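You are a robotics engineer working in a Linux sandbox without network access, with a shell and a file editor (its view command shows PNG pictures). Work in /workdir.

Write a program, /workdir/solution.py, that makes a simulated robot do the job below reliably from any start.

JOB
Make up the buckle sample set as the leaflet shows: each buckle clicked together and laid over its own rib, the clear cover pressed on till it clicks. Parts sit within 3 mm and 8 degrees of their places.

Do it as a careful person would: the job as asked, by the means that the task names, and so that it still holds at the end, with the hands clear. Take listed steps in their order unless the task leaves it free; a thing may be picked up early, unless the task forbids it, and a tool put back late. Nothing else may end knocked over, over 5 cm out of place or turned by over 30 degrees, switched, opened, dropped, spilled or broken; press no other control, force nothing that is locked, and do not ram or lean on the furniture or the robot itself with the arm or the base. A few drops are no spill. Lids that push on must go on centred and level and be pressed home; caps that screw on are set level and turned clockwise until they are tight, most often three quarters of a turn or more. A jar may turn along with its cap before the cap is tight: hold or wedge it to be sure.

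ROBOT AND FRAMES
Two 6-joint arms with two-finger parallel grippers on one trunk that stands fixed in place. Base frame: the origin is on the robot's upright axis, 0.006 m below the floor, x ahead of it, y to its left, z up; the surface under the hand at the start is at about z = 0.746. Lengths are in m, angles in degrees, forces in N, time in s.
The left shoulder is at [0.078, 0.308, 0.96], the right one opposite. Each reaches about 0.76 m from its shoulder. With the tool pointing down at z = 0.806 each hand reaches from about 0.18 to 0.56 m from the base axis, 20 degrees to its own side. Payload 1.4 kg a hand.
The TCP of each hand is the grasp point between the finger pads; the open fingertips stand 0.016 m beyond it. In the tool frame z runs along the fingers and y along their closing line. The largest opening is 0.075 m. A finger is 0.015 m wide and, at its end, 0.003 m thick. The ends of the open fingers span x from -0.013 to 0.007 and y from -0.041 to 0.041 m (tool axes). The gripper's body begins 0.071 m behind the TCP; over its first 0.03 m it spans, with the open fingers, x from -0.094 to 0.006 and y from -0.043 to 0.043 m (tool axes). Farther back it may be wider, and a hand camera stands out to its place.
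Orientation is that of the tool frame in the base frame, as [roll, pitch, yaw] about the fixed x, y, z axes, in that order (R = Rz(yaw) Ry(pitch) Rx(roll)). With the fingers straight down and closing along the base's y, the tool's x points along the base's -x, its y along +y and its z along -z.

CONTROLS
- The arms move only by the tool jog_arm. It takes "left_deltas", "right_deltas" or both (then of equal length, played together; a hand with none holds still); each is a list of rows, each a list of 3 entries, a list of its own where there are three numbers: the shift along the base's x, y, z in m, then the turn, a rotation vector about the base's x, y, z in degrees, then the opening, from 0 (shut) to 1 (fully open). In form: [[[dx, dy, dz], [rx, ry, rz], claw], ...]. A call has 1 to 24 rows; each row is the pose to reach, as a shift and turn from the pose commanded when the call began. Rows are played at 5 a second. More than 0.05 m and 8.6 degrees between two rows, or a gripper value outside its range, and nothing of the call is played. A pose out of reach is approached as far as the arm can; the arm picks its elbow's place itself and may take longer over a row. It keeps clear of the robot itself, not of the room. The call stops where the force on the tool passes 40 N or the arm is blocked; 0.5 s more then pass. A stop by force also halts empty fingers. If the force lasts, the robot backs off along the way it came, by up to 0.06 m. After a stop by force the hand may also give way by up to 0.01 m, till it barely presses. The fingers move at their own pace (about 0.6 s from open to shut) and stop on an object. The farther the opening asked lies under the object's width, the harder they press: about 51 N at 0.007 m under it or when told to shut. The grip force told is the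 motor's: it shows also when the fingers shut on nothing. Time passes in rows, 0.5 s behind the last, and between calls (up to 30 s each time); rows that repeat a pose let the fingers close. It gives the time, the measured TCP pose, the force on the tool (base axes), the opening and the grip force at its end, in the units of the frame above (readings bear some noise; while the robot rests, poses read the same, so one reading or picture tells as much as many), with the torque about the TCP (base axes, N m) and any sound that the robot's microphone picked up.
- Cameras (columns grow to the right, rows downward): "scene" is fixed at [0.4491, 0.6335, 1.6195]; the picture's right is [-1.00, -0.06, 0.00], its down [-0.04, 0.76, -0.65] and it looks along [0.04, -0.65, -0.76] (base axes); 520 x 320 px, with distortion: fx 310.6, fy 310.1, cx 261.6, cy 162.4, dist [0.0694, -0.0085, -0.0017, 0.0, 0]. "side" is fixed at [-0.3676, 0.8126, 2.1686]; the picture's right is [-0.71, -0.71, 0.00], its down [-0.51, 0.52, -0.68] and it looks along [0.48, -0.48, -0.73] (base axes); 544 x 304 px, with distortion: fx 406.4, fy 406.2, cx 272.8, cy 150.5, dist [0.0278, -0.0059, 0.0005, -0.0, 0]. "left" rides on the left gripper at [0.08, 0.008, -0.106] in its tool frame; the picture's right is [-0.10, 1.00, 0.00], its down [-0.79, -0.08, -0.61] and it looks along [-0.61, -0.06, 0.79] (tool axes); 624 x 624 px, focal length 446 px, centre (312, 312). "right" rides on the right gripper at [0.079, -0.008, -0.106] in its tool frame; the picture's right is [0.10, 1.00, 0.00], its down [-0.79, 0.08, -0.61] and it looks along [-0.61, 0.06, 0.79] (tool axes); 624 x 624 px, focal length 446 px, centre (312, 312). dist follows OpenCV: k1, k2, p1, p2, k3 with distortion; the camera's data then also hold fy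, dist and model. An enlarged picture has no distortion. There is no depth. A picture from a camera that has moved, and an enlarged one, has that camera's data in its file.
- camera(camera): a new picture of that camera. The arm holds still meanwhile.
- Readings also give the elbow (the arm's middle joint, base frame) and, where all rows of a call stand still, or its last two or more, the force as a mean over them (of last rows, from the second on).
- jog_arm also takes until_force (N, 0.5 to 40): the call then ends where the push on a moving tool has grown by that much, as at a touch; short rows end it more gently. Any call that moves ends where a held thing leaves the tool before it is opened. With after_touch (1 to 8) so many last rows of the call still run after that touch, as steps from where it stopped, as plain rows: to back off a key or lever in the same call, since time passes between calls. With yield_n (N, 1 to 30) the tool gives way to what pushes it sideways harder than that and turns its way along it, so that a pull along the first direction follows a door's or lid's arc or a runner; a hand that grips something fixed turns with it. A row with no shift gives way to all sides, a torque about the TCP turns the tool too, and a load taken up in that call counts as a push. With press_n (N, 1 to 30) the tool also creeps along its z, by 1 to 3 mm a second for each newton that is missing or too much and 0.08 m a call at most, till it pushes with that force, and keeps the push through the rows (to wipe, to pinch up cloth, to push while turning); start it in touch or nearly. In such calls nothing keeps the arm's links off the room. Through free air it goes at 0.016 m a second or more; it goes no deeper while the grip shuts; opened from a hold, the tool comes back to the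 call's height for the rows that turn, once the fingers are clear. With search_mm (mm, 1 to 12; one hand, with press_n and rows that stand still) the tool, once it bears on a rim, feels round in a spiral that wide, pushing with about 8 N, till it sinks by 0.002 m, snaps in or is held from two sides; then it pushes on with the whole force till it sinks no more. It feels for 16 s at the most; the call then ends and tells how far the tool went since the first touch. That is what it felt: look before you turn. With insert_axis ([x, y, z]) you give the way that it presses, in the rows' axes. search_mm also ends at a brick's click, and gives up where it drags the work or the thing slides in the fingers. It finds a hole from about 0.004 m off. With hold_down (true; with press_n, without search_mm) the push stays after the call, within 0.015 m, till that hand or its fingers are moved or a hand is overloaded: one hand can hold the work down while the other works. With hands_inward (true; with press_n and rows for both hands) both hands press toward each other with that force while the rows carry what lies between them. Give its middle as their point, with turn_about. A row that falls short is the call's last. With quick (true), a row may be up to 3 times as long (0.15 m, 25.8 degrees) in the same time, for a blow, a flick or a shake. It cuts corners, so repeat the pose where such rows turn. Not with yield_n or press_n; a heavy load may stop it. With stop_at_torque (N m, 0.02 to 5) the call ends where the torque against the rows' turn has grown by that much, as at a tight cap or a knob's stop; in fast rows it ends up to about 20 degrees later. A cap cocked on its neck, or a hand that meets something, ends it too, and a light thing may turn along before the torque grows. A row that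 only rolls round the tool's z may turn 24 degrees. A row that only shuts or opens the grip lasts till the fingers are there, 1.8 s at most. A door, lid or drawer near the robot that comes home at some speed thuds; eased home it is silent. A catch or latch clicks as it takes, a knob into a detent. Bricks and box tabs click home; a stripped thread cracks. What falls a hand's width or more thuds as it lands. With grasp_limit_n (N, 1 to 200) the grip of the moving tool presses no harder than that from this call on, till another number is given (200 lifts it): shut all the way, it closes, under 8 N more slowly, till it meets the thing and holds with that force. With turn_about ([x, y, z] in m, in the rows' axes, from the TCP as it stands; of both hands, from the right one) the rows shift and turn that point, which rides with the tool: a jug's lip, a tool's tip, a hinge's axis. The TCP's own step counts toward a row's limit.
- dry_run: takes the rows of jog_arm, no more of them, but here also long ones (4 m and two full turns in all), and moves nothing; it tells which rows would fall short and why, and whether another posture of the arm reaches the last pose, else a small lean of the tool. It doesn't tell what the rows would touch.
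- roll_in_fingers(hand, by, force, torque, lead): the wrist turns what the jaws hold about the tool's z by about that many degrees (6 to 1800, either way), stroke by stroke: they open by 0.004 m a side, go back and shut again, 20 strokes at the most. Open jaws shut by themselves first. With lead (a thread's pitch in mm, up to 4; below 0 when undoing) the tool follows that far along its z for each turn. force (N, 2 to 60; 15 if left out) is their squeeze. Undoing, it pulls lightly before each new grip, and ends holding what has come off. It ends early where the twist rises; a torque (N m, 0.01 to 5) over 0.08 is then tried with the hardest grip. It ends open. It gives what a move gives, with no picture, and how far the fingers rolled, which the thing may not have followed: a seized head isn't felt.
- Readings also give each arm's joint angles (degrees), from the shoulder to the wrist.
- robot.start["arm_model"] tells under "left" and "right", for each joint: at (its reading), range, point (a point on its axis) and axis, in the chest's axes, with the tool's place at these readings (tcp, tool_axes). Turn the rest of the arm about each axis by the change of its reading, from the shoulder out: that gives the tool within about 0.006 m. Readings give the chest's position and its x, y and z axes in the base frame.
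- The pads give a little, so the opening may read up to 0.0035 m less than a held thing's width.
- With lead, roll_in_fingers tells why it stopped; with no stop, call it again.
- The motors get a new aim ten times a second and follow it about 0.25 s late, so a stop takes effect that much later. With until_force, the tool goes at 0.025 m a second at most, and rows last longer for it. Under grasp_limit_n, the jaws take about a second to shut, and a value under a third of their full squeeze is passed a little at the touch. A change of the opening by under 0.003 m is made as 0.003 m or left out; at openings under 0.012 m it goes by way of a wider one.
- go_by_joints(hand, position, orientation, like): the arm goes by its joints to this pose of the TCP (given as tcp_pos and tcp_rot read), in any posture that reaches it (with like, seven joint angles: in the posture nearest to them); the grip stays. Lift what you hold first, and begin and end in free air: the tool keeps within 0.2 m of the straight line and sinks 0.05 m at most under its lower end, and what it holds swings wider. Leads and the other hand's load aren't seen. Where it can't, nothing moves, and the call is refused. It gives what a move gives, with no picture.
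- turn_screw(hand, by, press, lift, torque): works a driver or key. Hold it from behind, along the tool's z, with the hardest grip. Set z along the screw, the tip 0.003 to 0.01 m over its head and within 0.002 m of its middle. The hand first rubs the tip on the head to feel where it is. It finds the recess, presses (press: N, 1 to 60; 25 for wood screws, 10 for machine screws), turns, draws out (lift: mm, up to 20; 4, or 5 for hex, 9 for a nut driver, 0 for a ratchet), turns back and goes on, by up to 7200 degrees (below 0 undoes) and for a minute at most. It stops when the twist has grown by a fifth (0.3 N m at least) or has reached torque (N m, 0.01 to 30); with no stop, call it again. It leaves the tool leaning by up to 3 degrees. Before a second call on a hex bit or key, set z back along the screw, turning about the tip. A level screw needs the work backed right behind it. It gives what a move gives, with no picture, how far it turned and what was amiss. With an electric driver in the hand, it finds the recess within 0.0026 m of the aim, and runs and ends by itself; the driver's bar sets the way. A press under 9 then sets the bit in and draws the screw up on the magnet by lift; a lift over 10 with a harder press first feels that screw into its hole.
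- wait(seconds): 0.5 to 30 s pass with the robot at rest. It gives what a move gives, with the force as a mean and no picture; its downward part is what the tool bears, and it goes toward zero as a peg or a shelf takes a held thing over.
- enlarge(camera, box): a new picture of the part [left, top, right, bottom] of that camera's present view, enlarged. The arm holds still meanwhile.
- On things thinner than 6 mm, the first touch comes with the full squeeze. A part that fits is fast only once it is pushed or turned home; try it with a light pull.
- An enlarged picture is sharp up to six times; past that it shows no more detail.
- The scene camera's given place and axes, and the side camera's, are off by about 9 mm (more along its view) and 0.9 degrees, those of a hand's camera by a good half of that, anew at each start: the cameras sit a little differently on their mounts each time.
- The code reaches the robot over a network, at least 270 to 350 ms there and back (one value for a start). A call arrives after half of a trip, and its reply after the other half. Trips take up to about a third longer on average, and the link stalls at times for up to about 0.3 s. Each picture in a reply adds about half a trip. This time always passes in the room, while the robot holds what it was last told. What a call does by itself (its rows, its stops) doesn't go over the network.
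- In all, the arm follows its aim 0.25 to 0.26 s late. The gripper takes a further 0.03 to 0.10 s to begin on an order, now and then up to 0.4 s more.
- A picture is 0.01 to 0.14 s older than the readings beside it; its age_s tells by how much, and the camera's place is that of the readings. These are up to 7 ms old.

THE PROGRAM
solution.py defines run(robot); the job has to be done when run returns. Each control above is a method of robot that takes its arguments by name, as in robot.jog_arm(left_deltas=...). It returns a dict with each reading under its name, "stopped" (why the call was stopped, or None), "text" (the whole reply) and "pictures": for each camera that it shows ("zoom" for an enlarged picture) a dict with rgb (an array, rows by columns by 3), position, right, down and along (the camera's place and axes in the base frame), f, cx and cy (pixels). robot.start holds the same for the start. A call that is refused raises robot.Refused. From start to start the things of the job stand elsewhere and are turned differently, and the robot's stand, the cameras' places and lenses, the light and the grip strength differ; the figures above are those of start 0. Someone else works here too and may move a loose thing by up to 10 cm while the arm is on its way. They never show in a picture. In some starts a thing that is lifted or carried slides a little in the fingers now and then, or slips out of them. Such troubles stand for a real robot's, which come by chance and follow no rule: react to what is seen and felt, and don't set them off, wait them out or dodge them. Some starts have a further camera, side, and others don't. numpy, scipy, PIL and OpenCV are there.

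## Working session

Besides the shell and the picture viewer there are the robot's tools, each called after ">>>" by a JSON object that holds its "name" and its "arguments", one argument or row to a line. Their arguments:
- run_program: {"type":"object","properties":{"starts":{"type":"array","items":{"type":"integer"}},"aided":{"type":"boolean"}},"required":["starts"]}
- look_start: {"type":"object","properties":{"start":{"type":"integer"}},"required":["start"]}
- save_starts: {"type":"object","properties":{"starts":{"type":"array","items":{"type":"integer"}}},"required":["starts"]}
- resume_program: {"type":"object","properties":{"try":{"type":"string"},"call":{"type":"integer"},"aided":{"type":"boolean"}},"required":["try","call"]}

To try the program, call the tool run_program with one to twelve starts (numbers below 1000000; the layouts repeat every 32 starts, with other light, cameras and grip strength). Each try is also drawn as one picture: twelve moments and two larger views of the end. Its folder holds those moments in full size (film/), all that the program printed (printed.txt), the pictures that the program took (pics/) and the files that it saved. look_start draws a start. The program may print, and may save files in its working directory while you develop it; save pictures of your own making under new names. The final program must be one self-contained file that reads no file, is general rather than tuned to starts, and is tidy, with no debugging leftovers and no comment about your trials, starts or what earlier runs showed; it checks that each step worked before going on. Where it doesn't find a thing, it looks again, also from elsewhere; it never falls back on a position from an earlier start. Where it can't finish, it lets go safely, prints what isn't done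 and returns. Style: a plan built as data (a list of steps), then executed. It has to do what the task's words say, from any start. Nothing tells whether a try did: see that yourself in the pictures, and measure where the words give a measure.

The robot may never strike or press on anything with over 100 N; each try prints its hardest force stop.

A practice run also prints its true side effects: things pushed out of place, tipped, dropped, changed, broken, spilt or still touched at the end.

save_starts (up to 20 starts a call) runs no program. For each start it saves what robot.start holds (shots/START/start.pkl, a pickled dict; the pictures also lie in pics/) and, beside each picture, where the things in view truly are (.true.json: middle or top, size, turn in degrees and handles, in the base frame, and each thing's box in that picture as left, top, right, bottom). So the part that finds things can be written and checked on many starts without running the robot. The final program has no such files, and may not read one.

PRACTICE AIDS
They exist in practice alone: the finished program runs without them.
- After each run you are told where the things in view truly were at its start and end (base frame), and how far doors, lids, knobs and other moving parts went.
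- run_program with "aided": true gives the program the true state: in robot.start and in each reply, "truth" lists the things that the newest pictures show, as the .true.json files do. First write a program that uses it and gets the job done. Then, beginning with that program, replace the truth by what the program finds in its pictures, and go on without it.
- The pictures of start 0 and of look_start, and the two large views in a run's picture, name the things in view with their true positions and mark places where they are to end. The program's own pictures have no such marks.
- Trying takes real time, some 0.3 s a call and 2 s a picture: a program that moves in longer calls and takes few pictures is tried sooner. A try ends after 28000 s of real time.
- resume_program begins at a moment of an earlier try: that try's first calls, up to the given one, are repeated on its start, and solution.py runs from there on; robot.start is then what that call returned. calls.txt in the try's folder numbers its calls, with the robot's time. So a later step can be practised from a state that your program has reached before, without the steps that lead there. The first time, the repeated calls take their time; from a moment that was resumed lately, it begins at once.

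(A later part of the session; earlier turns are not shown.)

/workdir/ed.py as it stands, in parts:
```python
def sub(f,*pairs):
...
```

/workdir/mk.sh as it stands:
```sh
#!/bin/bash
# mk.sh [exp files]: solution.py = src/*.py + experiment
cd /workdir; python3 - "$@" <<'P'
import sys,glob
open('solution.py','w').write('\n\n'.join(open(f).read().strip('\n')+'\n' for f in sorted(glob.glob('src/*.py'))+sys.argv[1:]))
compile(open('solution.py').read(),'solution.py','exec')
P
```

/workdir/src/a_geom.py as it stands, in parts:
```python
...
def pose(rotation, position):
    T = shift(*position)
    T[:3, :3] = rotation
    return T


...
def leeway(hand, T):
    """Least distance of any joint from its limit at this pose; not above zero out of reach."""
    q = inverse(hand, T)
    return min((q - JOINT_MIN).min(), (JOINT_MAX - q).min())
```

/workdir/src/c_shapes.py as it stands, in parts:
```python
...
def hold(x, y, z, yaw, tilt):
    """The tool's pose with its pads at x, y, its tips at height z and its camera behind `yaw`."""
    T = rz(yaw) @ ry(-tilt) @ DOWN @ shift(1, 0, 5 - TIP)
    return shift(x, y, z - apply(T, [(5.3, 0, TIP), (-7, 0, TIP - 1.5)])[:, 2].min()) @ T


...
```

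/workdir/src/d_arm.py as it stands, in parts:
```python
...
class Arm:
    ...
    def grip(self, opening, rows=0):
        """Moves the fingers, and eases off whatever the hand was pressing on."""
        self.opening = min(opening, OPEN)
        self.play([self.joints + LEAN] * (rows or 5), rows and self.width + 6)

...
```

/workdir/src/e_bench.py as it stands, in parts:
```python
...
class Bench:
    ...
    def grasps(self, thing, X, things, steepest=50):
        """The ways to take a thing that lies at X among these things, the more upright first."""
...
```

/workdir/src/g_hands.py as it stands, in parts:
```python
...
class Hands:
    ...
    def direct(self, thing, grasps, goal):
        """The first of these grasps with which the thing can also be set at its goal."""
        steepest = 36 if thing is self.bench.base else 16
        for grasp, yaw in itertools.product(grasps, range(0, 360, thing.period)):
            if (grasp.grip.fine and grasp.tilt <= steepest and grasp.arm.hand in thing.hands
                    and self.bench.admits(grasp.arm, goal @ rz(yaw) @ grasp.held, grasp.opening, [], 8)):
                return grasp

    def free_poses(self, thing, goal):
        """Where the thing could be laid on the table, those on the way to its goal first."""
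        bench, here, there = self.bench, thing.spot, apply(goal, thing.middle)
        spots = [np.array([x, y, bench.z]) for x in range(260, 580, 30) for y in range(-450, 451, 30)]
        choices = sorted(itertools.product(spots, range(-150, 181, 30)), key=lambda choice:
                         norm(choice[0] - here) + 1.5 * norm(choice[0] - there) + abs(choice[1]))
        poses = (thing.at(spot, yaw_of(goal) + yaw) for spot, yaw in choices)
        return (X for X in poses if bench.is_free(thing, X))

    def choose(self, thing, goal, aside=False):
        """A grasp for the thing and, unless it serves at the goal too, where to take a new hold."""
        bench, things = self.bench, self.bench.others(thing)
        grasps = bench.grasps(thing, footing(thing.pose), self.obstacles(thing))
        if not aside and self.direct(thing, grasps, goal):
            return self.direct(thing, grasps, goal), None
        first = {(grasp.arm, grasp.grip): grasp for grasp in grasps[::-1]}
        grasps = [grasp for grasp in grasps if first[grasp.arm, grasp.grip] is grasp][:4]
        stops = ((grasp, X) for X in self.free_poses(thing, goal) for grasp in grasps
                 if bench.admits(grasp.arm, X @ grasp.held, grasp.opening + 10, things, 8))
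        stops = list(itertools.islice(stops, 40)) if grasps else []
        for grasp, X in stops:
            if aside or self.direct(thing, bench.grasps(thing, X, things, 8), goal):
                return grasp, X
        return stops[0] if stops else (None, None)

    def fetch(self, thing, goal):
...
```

```bash
cd /workdir && cat src/c_shapes.py src/cc_find.py; cat exp/o.py
```

```text
# ---------------------------------------------------------------- the things

class Buckle:
    """Sizes of one buckle; housing and tongue share their origin, the middle of the mouth."""

    FRAME = 25.7                                    # length of the tongue's frame

    def __init__(self, colour, strap, height, length, rib_x, tone, *hue):
        self.colour, self.strap, self.height, self.length = colour, strap, height, length
        self.tone, self.hue, self.width, self.prongs = tone, hue, strap + 9, length - 15.4
        self.seat = shift(rib_x, -4.08, DECK)       # its place on the base
        self.slot_y, self.rib_height = length - 8, height - 2
        half, y = strap / 2 - 0.35, self.seat[1, 3] + self.slot_y
        self.rib = rect(rib_x - half, rib_x + half, y - 2.37, y + 2.37)


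FLANGE, DECK = 3.73, 11.6                           # heights of the base's two steps
ROOF, KNOB = 32.4, 46.6                             # heights of the cover and of its knob
BUCKLES = [Buckle("red", 25, 12, 40, -69.1, (-0.3, 1, 0), (-3, 3, 0)),
           Buckle("green", 32, 13, 44, -8.6, (1, -0.3, 0), (3.5, -4, 0.5)),
           Buckle("black", 40, 15, 49, 60.45, (0.5, 0.5, -0.1), (1.5, 1.5, -2), 115)]


def housing_shape(b):
    shape, e, L, H = Shape(1.2, *b.hue), b.width / 2, b.length, b.height + 0.2
    near, far, waist, slant = (L - 16.4) / 3, L - 14.9, e - 6, L / 12
    side = [(e, 0), (e, near), (waist + 0.7, near + slant - 0.5), (waist, near + slant + 1.5),
            (waist, far - slant - 2.7), (waist + 0.9, far - slant - 0.5), (e, far), (e, L)]
    shape.rim(side + mirrored(side), H, 1, b.tone, 1.0)
    foot = [(e - 3.5, 0)] + side                    # the mouth's thin lip is left out
    shape.rim(foot + mirrored(foot), 0, -1, b.tone, 1.0, closed=False)
    shape.posts(rect(-e, e, 0, L), 0, H, b.tone, 1.0)
    shape.rim(rect(3.9 - e, e - 3.9, L - 11.25, L - 4.75)[::-1], H, 1, b.tone, 0.3, inner=1)
    halves = (side[:3], [(waist, near), (waist, far)], side[5:7] + [(e, L - 11.25)],
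              [(e, L - 4.75), (e, L)])
    shape.solids = [prism(half + mirrored(half), 0, H) for half in halves]
    shape.solids += [prism(rect(s * (e - 3.9), s * e, far, L), 0, H) for s in (1, -1)]
    return shape


def tongue_shape(b):
    shape, e, L, H, low = Shape(1.2, *b.hue), b.width / 2, b.prongs, b.height - 0.1, 2.65
    frame, barb = rect(-e, e, -b.FRAME, 0), 0.38 * L
    shape.box(frame, 0, H, b.tone, 0.7)
    shape.rim(rect(4 - e, e - 4, 4.9 - b.FRAME, -6.7)[::-1], H, 1, b.tone, 0.5, inner=1)
    prong = [(e - 3.35, 0), (e - 3.35, barb), (e - 0.95, barb), (e - 1.35, 0.615 * L),
             (e - 5.15, L - 0.7), (e - 7.45, L - 1), (e - 6.2, barb), (e - 6.2, 0)]
    guide = [(2.4, 0), (2.4, L - 4.05), (1, L)]
    guide += mirrored(guide)
    for line in (prong, mirrored(prong), guide):
        shape.rim(line, H - low, 1, b.tone, 0.2, closed=False)
        shape.rim(line, low, -1, b.tone, 0.2, closed=False)
    stem = rect(e - 6.2, e - 3.35, -1, barb + 1)
    pieces = guide, prong[2:7], mirrored(prong[2:7]), stem, mirrored(stem)
    shape.solids = [prism(frame, 0, H)] + [prism(piece, low, H - low) for piece in pieces]
    return shape


def base_shape():
    shape, tone = Shape(2.5, (1, 1, -2)), (0.15, 0.15, -1)
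    flange, deck = rect(-102, 102, -53.95, 53.95), rect(-95.8, 95.8, -47.7, 47.7)
    shape.rim(flange, FLANGE, 1, tone)
    shape.rim(flange, FLANGE - 1.9, -1, tone)
    shape.rim(deck, DECK, 1, tone, inner=2)
    shape.solids = [prism(flange, FLANGE - 1.9, FLANGE), prism(deck, FLANGE - 1, DECK)]
    shape.spacing = 1.5
    for b in BUCKLES:
        shape.rim(b.rib, DECK + b.rib_height, 1, tone, 0.1, inner=2)
        shape.solids += rib_shape(b).solids
    return shape


def rib_shape(b):
    """A rib's top, as it shows in the slot of its housing."""
    shape = Shape(1.0)
    shape.rim(b.rib, DECK + b.rib_height, 1, (-0.3, -0.3, -0.5), 0.1)
    shape.solids = [prism(b.rib, DECK - 1, DECK + b.rib_height)]
    return shape


def knob_shape():
    shape, knob = Shape(1.0), rect(-23.8, 23.8, -6.75, 6.75)
    shape.box(knob, ROOF - 1.35, KNOB, (0.7, 0.5, -0.4), 1.35)
    shape.solids = [prism(knob, ROOF - 1.35, KNOB)]
    return shape


def cover_shape():
    shape, walls, tone = knob_shape(), rect(-99.5, 99.5, -51.25, 51.25), (0.6, 0.6, -0.8)
    shape.spacing = 4.0
    shape.rim(walls, ROOF, 1, tone, 4.3)
    shape.rim(walls, 0, -1, tone, 0.3)
    shape.posts(walls, 0, ROOF, tone, 4.0)
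    return shape


def finger_shape(opening):
    """The outlines of both fingers, in the tool's frame."""
    shape, tone = Shape(1.0), (0.5, 0.5, -0.2)
    for s in (1, -1):
        def at(x, y, z):
            return x, s * (opening / 2 + y), z
        inner = [at(5.26, 0.25, TIP), at(-7.15, 0, 14.54), at(-33.2, 1, -16), at(-53.7, 2.6, -38)]
        outer = [inner[0], at(5.26, 3.1, TIP), at(5.83, 7.63, -11.75), at(6.18, 23.3, -50)]
        for i in range(3):
            shape.spacing = 2.0 if i else 1.0
            shape.edge(*inner[i:i + 2], (0, -s, 0), (-0.8, 0, 0.6) if i else (0, 0, 1), tone)
            shape.edge(*outer[i:i + 2], (1, 0, 0), (0, s, 0.2) if i else (0, 0, 1), tone)
    return shape


def hand_solids(opening):
    solids = [prism(rect(-94, 6, -75, 75), -100, -64)]
    sections = (TIP, 5.3, -7, 0, 3), (-12, 6, -30, 0.5, 7.6), (-70, 6, -84, 2, 32)
    for s in (1, -1):
        rings = [[(x, s * (opening / 2 + y), z) for x in (front, back) for y in (inner, outer)]
                 for z, front, back, inner, outer in sections]
        solids += [hull(rings[0] + rings[1]), hull(rings[1] + rings[2])]
    return solids


def hand_points(opening):
    """Points on the fingers, the gripper's body and the camera, in the tool's frame."""
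    finger = [(x, y, TIP) for x in (5.3, -7) for y in (0, 3)]
    finger += [(-20, 0, 0), (-20, 6, 0), (6, 8, -12), (-35, 9, -16), (-55, 18, -38), (6, 18, -38)]
    fingers = [(x, s * (opening / 2 + y), z) for x, y, z in finger for s in (1, -1)]
    body = list(itertools.product((-94, 6), (-50, 50), (-70, -100)))
    return np.vstack([fingers, body, (80, 0, -106) + 20 * np.vstack([np.eye(3), -np.eye(3)])])


def hold(x, y, z, yaw, tilt):
    """The tool's pose with its pads at x, y, its tips at height z and its camera behind `yaw`."""
    T = rz(yaw) @ ry(-tilt) @ DOWN @ shift(1, 0, 5 - TIP)
    return shift(x, y, z - apply(T, [(5.3, 0, TIP), (-7, 0, TIP - 1.5)])[:, 2].min()) @ T


Grip = namedtuple("Grip", "x y z yaw width fine")   # `fine`: fit for setting the thing in its seat


class Thing:
    """A part of the set: its shape, the box round it, the ways to grip it and where it lies."""

    def __init__(self, name, colour, shape, low, high, grips, host=None, seat=None, period=360):
        self.name, self.colour, self.shape, self.grips = name, colour, shape, grips
        self.host, self.seat, self.period = host, seat, period      # `seat`: its pose on the host
        self.low, self.high = np.array([*low, 0.0]), np.array(high, float)
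        self.middle = (self.low + self.high) * (0.5, 0.5, 0)
        self.radius = norm(self.middle - self.low)
        xs, ys = (np.linspace(a, b, int((b - a) / 30) + 2) for a, b in zip(low, high))
        self.underside = np.array([(x, y, 0) for x in xs for y in ys])
        self.place, self.carrier = None, None       # its pose in the room, or on the carrier
        self.found, self.hands = False, list(SIDE)  # `hands`: those that may set it in its seat
        leans = [shift(z=7) @ turn(axis, angle) for axis in (0, 1) for angle in (-22, 22)]
        self.fallen = [(shape, stance) for stance in [shift(z=12), *leans]]     # propped on other things

    @property
    def pose(self):
        return self.carrier.pose @ self.place if self.carrier else self.place

    @property
    def spot(self):
        return apply(self.pose, self.middle)

    def put(self, X, carrier=None):
        self.place, self.carrier = inv(carrier.pose) @ X if carrier else X, carrier
        self.found = True

    def at(self, spot, yaw, stance=np.eye(4)):
        return shift(*spot) @ rz(yaw) @ stance @ shift(*-self.middle)

    def rides(self, other):
        return self is other or isinstance(self.carrier, Thing) and self.carrier.rides(other)

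    def distance(self, points):
        """How far these points lie beside it, seen from above."""
        local = apply(inv(level(self.pose)), points)
        return np.maximum(self.low - local, local - self.high)[..., :2].max(-1)


def make_base():
    ribs = [(apply(b.seat, [0, b.slot_y, 3]), b.strap - 0.7) for b in BUCKLES]
    grips = [Grip(*rib, yaw, length if yaw % 180 else 4.7, True)
             for rib, length in ribs for yaw in (0, 90, 180, 270)]
    return Thing("base", "white", base_shape(), (-102, -54), (102, 54, 25), grips)


def make_housing(b, base):
    grips = [Grip(0, b.slot_y - 1, 3.5, yaw, b.width, yaw == 90) for yaw in (90, 270)]
    grips += [Grip(0, b.length / 2, 3, yaw, b.length, False) for yaw in (0, 180)]
    return Thing(b.colour + " housing", b.colour, housing_shape(b), (-b.width / 2, 0),
                 (b.width / 2, b.length, b.height), grips, base, b.seat)


def make_tongue(b, housing):
    grips = [Grip(0, -14, 3.5, yaw, b.width, yaw == 90) for yaw in (90, 270)]
    tongue = Thing(b.colour + " tongue", b.colour, tongue_shape(b), (-b.width / 2, -b.FRAME),
                   (b.width / 2, b.prongs, b.height), grips, housing, shift(y=-b.prongs - 3.5) @ rx(-0.5))
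    tongue.hands = ["right"]
    return tongue


def make_cover(base):
    grips = [Grip(0, 0, ROOF + 3, yaw, 47.6, True) for yaw in (90, 270)]
    grips += [Grip(0, 0, ROOF + 3, yaw, 13.5, False) for yaw in (0, 180)]
    cover = Thing("cover", "blue", cover_shape(), (-99.5, -51.25), (99.5, 51.25, KNOB), grips,
                  base, shift(z=FLANGE + 2.5) @ ry(-1.2), period=180)
    cover.hands, cover.fallen = ["right"], [(knob_shape(), shift(z=8))]
    return cover
# ---------------------------------------------------------------- finding things

CELL = 4.0
CELLS = np.dstack(np.meshgrid(np.arange(150, 900, CELL), np.arange(-780, 700, CELL), [0.0]))


def box_mean(image, size):
    return cv2.blur(image.astype(np.float32), (int(size / CELL) | 1,) * 2)


class Chart:
    """A view laid out on the level plane at height z."""

    def __init__(self, view, z):
        self.points = CELLS + (0, 0, z)
        self.seen = view.shows(self.points.reshape(-1, 3), border=1).reshape(CELLS.shape[:2])
        self.rgb = sample(view.rgb, view.project(self.points)) * self.seen[..., None]
        r, g, b = self.rgb.transpose(2, 0, 1) + 4
        self.red, self.blue = (r - g) / (r + g), (b - r) / (b + r)
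        self.green = (g - np.maximum(r, b)) / (g + np.maximum(r, b))
        self.wood = self.seen & (b < 0.8 * np.minimum(r, g)) & (self.red < 0.3)
        usual = self.wood & (norm(CELLS - (480, 0, 0), axis=2) < 300)
        for tint, tolerance in ((self.red, 0.07), (self.blue, 0.2)) * int(usual.sum() > 200):
            self.wood &= np.abs(tint - np.median(tint[usual])) < tolerance
        if self.wood.any():
            self.red = self.red - np.median(self.red[self.wood])

    def likeness(self, colour):
        """How much each cell looks like the middle of a thing of this colour on the table."""
        light = self.rgb[..., 1]
        if colour == "white":
            wood_light = box_mean(light * self.wood, 300) / (box_mean(self.wood, 300) + 1e-3)
            pale = self.seen & ~self.wood & (self.rgb[..., 2] > 0.75 * wood_light)
            return box_mean(pale, 100) * np.minimum(box_mean(self.wood, 260), 0.6)
        around = cv2.morphologyEx(light, cv2.MORPH_CLOSE, np.ones((25, 25)))
        dark = self.seen * (1 - light / (around + 1))
        tints = {"red": (self.red - 0.05) / 0.15, "green": (self.green + 0.02) / 0.08,
                 "blue": (self.blue + 0.02) / 0.15}
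        tints = {name: np.clip(tint, 0, 1) for name, tint in tints.items()}
        tints["black"] = np.clip((dark - 0.5) / 0.2, 0, 1) * (1 - 0.8 * np.max(list(tints.values()), 0))
        blob = box_mean(np.clip((dark - 0.2) / 0.15, 0, 1) * (0.15 + tints[colour]), 28)
        return blob * np.clip(box_mean(self.wood, 120) / 0.4, 0.25, 1)

    def spots(self, colour, count):
        likeness = box_mean(self.likeness(colour), 100 if colour == "white" else 28)
        for _ in range(count):
            if likeness.max() < 0.06:
                return
            spot = self.points.reshape(-1, 3)[likeness.argmax()]
            yield spot
            likeness[norm(self.points - spot, axis=2) < (130 if colour == "white" else 42)] = 0

    def table(self, spot):
        """The outline of the table top that this spot is on."""
        solid = cv2.morphologyEx(self.wood.astype(np.uint8), cv2.MORPH_OPEN, np.ones((7, 7)))
        labels = cv2.connectedComponents(solid)[1]
        near = labels[(solid > 0) & (norm(self.points - spot, axis=2) < 220)]
        return self.points[np.isin(labels, near)][:, :2]


def search(view, thing, spot, radius, spread, screens, yaws=None, guise=None):
    """The best fit of a thing with its middle within `radius` of the spot.

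    It is taken to lie level, unless `guise` gives another shape and stance to look for.
    """
    shape, stance = guise or (thing.shape, np.eye(4))
    step = 4.0 if thing.colour == "white" else 2.0
    smooth = cv2.GaussianBlur(view.rgb, (0, 0), max(0.4 * step * view.f / norm(spot - view.eye), 0.5))
    span = np.arange(-radius, radius + 0.1, step)
    grid = np.array([(x, y, 0) for x in span for y in span])
    guesses = []
    for yaw in np.arange(0, thing.period, 16 / step) if yaws is None else yaws:
        X = thing.at(spot, yaw, stance)
        points, _, out, tone, outline, _ = shape.seen_from(view, X, screens)
        some = np.flatnonzero(outline)[::max(outline.sum() // 50, 1)]
        if len(some) < 20:
            continue
        inner, outer = (sample(smooth, view.project(apply(X, points[some] + d * out[some]) + grid[:, None]))
                        for d in (-0.8 * step, 0.8 * step))
        contrast = shape.rise(inner, outer, (outer + inner) / 2, tone[some])
        contrast /= np.maximum(inner, outer)[..., 1] + 25
        merit = np.clip(contrast * (1 if shape.hue.any() else 5), -1, 1).mean(1)
        guesses.append((merit.max(), shift(*grid[merit.argmax()]) @ X))
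    guesses.sort(key=lambda guess: -guess[0])
    fits = [Fit(view, shape, X, spread, (2.5 * step, 1.5 * step, 2, 1, 1), screens)
            for _, X in guesses[:5]]
    return max(fits, key=lambda fit: fit.merit, default=Fit(view, shape, np.eye(4), spread, ()))
MOST_FAILURES=4
```

```bash
cd /workdir && cat ed.py && python3 - <<'P'
from ed import sub
sub('src/g_hands.py','''        stops = list(itertools.islice(stops, 40)) if grasps else []
        for grasp, X in stops:
            if aside or self.direct(thing, bench.grasps(thing, X, things, 8), goal):
                return grasp, X
        return stops[0] if stops else (None, None)
''','''        nearest = None, None
        for grasp, X in itertools.islice(stops, 600 * bool(grasps)):
            nearest = nearest if nearest[0] else (grasp, X)
            if aside or self.handy(thing, X) and self.direct(thing, bench.grasps(thing, X, things, 8), goal):
                return grasp, X
        return nearest
''','''    def free_poses(self, thing, goal):''','''    def handy(self, thing, X):
        """Whether a hand that may set the thing in its seat reaches it at this pose."""
        return any(leeway(hand, X @ hold(*grip[:4], 8)) > 4
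                   for hand in thing.hands for grip in thing.grips if grip.fine)

    def free_poses(self, thing, goal):''')
P
./mk.sh; time python3 plan.py 26 6 12 25
```

```text
def sub(f,*pairs):
    f='/workdir/'+f; s=open(f).read()
    for a,b in zip(pairs[::2],pairs[1::2]):
        if isinstance(a,tuple):
            i=s.index(a[0]); j=s.index(a[1],i+1) if a[1] else len(s); s=s[:i]+b+s[j:]
        else:
            assert s.count(a)==1,(f,a,s.count(a)); s=s.replace(a,b)
    open(f,'w').write(s)
26 l0 [ 365.   10. -130.] l0 l2>l0 l0>l0 r22>r0 DRAG45/120,r50>r12 DRAG60/120,r42>r0 l38>r0 llllll 3
6 aside:red housing:0 r0 [ 365.    0. -135.] l0 l4 l44>l8 r0 r0 DRAG35/120,r16 l46>r0 llllll 2
12 aside:red housing:0 r0 [ 365.    0. -130.] l0 l0 l28>l8 r0 r0 r0 l50>r0 llllll 2
25 l0 [ 365.    0. -130.] l48>l8 l12 l50>l8 r0 r0 r0 r38>r0 llllll 2
real	0m11.188s
user	0m11.096s
sys	0m0.062s
```

```bash
cd /workdir && cp -r src old/src_0620 && ./mk.sh exp/o.py exp/trace.py && cat exp/trace.py && nproc
```

```text
# ---- development only: tracing, overlays, saved states
import pickle,time,io,traceback,sys
np.set_printoptions(precision=2,suppress=True,linewidth=200)
DBG=dict(n=0,calls=0,t=0,job=None,fits=[],view=None,truth={})
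STOP_AFTER=globals().get('STOP_AFTER'); VERBOSE=globals().get('VERBOSE',0)
import builtins
def log(*a):
    with open('log.txt','a') as f: builtins.print(f"[{DBG['calls']:3d} {DBG['t']:4.0f}]",*a,file=f)
def print(*a): log('!!',*a); builtins.print(f"[{DBG['calls']}]",*[str(x)[:150] for x in a])
class Proxy:
    def __init__(s,r): s.r=r; s.start=r.start; s.Refused=r.Refused
    def __getattr__(s,k):
        def f(**kw):
            DBG['calls']+=1; r=getattr(s.r,k)(**kw); DBG['t']=r.get('time_s',DBG['t'])
            x=[l for l in r['text'].split('\n') if l and not l.startswith(('time_s','left_','right_','chest','stops so far','left joints allow','right joints allow'))] if k not in('camera','enlarge') else 0
            if x: log('   <',k,x)
            for t in r.get('truth') or []: DBG['truth'][t['name']]=t
            return r
        return f
def flush():
    v=DBG['view']
    if v is None: return
    img=(255*(np.clip(v.rgb[...,::-1],0,255)/255)**.75).astype(np.uint8).copy(); y=12
    for name,S,X,scr,sc in DBG['fits']:
        P,_,_,_,o,_=S.seen_from(v,X,scr)
        for p,oo in zip(v.project(apply(X,P)),o): cv2.circle(img,tuple(int(a) for a in p*16),12,(255,0,255) if oo else (255,255,0),-1,cv2.LINE_AA,4)
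        y+=14; cv2.putText(img,f'{name} {sc:.2f}',(3,y),0,.45,(255,0,0),1)
    cv2.imwrite(f"v{DBG['n']:03d}.jpg",img)
    pickle.dump(dict(jpg=cv2.imencode('.png',v.rgb.astype(np.uint8))[1],f=v.f,centre=v.centre,camera=v.camera,screens=v.screens,fits=[(f[0],f[2],f[3],f[4]) for f in DBG['fits']],state=DBG['vstate']),open(f"v{DBG['n']:03d}.pkl",'wb'))
    DBG['view']=None; DBG['fits']=[]
_take=take_view
def take_view(*a,**k):
    flush(); DBG['n']+=1; DBG['view']=_take(*a,**k); b=DBG['job'].bench
    DBG['vstate']=dict(z=b.z,things={t.name:(t.pose,getattr(t.carrier,'name',getattr(t.carrier,'hand',None)),t.found) for t in b.things if t.place is not None},arms={a.hand:(a.pose,a.width) for a in b.arms})
    return DBG['view']
_fit=Fit.__init__
def fit_init(s,view,shape,guess,spread,reaches,screens=(),prior=None):
    _fit(s,view,shape,guess,spread,reaches,screens,prior)
    if view is DBG['view']:
        name=next((t.name for t in DBG['job'].bench.things if t.shape is shape),'base' if isinstance(shape,Group) else '?'); old=[f for f in DBG['fits'] if f[0]==name]
        if not old or old[0][4]<s.score: DBG['fits']=[f for f in DBG['fits'] if f[0]!=name]+[(name,shape,s.pose,screens,s.score)]; DBG['cnt',name]=s.count
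Fit.__init__=fit_init
def scores(): return f"v{DBG['n']:03d} "+' '.join(f"{f[0]}:{f[4]:.2f}/{DBG['cnt',f[0]]}" for f in DBG['fits'])
def where(t):
    b=DBG['job'].bench
    if t.place is None: return None
    if t.seat is not None and b.base.distance(t.spot)<30: return 'seat'+str(offset(b.seat(t),t.pose))
    return str(np.r_[t.spot[:2],t.spot[2]-b.z,yaw_of(t.pose),slope_of(t.pose)].round(1))
def after(cls,name,fn):
    old=getattr(cls,name)
    def f(s,*a,**k):
        r='!'
        try: r=old(s,*a,**k); return r
        finally: fn(s,r,*a)
    setattr(cls,name,f)
after(Eyes,'locate',lambda s,r,arm,*t:log('  locate',arm.hand[0],scores(),where(t[-1])))
after(Eyes,'spot',lambda s,r,look,view,things:log('  spot',f"v{DBG['n']:03d}",'missing',[t.name for t in things if not t.found]))
after(Eyes,'search',lambda s,r,view,t,spot,*a:sys._getframe(2).f_code.co_name in('spot','<dictcomp>') and log('    search',f"v{DBG['n']:03d}",t.name,spot.round(),round(r.score,2),r.count))
after(Eyes,'fit_base',lambda s,r,v:log('  fit_base',scores(),untwist(r.pose).round()))
after(Eyes,'map_table',lambda s,r:log('  cameras',[offset(camera_pose(s.robot.start['pictures'][n]),c)[3:] for n,c in s.cameras.items()]))
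after(Eyes,'survey',lambda s,r,things:[log('   ',t.name,where(t)) for t in things])
after(Job,'watch',lambda s,r,arm:log('  watch',scores(),where(s.bench.load(arm)),'B',where(s.bench.base)))
after(Hands,'choose',lambda s,r,t,*a:log('  choose',t.name,r[0] and r!='!' and (r[0].arm.hand,'yaw',r[0].grip.yaw,'x',round(r[0].grip.x),'tilt',r[0].tilt,r[0].opening,None if r[1] is None else np.r_[r[1][:2,3],yaw_of(r[1])].round())))
after(Hands,'take',lambda s,r,t,g:log('  take width',round(g.arm.width,1),g.grip.width))
after(Hands,'drag',lambda s,r,t:log('  drag',r,where(t)))
after(Job,'inspect',lambda s,r:log('  inspect',*map(where,s.bench.housings.values())))
after(Arm,'land',lambda s,r,T,*a:log('  land',(s.pose-T)[:3,3],offset(T,s.pose)[3:],'F',s.force))
after(Arm,'grip',lambda s,r,o:o==0 and log('   grip',round(s.width,1)))
if VERBOSE: after(Arm,'play',lambda s,r,p,*a:log('    P',s.hand[0],len(p),s.pose[:3,3].round(1),s.reading.round(0),'read-aim',s.reading-s.aim,s.force,s.reply[s.hand+'_wrist_torque']))
_tap=Arm.tap
def tap(s,step):
    q=s.joints; th=s.threshold[(step>0).astype(int),np.arange(6)]; L=sys._getframe(1).f_locals; lead=s.aim-s.reading; _tap(s,step)
    pickle.dump(dict(call=DBG['calls'],hand=s.hand,q=q,step=step,th=th,went=s.joints-q,lead=lead,F=s.force,**{k:L.get(k) for k in('miss','within','moves','too_high')}),open('taps.pkl','ab'))
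Arm.tap=tap
_follow=Arm.follow
def follow(s,path):
    q0=s.joints; _follow(s,path); pickle.dump((s.hand,sys._getframe(1).f_code.co_name,q0,np.array(path),s.joints,s.reading-s.aim,s.force,s.reply[s.hand+'_wrist_torque']),open('moves.pkl','ab'))
Arm.follow=follow
_solve=solve_biases
def solve_biases(*a):
    r=_solve(*a); log('  biases',r[0],untwist(r[1]),'misfit',round(r[2],1),[round(a.mount_score,2) for a in DBG['job'].bench.arms]); return r
def objects(job): return [job,job.bench,job.eyes,job.hands,*job.bench.arms,*job.bench.things,job.bench.site,*BUCKLES]
SKIP=('hands','robot','shape','grips','reply','seat','host','low','high','middle','radius','underside','period','fallen')
def save(job):
    O=objects(job)
    class P(pickle.Pickler):
        def persistent_id(s,o): return next((i for i,x in enumerate(O) if x is o),None)
    lens={n:{k:(np.zeros(v.shape[:2]+(0,)) if k=='rgb' else v) for k,v in p.items()} for n,p in job.eyes.robot.start['pictures'].items()}
    with open(f"state_{DBG['calls']}.pkl",'wb') as f: P(f).dump(([{k:v for k,v in vars(o).items() if k not in SKIP} for o in O[:-3]],DBG['calls'],DBG['n'],lens))
def load(job):
    O=objects(job)
    class U(pickle.Unpickler):
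        def persistent_load(s,i): return O[i]
    V,DBG['calls'],DBG['n'],lens=U(io.BytesIO(STATE)).load()
    for o,v in zip(O,V): vars(o).update(v)
    job.eyes.robot.start['pictures']={n:{**p,'rgb':np.zeros(p['rgb'].shape[:2]+(3,),np.uint8)} for n,p in lens.items()}
_plan=make_plan
def make_plan(job):
    DBG['job']=job
    if 'STATE' in globals(): load(job)
    def traced(step):
        def f():
            log('STEP',step.title,'cpu',round(time.process_time())); save(job); step.action()
            if STOP_AFTER and STOP_AFTER in step.title: raise KeyboardInterrupt
        return step._replace(action=f)
    if 'experiment' in globals(): experiment(job); raise KeyboardInterrupt
    return [traced(s) for s in _plan(job)]
_run=run
def run(robot):
    p=Proxy(robot); t0=time.time()
    if 'STATE' in globals():
        class U(pickle.Unpickler):
            def persistent_load(s,i): return i
        lens=U(io.BytesIO(STATE)).load()[3]; p.start=dict(robot.start if 'left_width' in robot.start else robot.wait(seconds=.5))
        p.start['pictures']={n:{**q,'rgb':np.zeros(q['rgb'].shape[:2]+(3,),np.uint8)} for n,q in lens.items()}
    try: _run(p)
    except KeyboardInterrupt: pass
    except Exception: traceback.print_exc(file=sys.stdout)
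    flush(); save(DBG['job']); log('END real',round(time.time()-t0),'cpu',round(time.process_time()))
2
```

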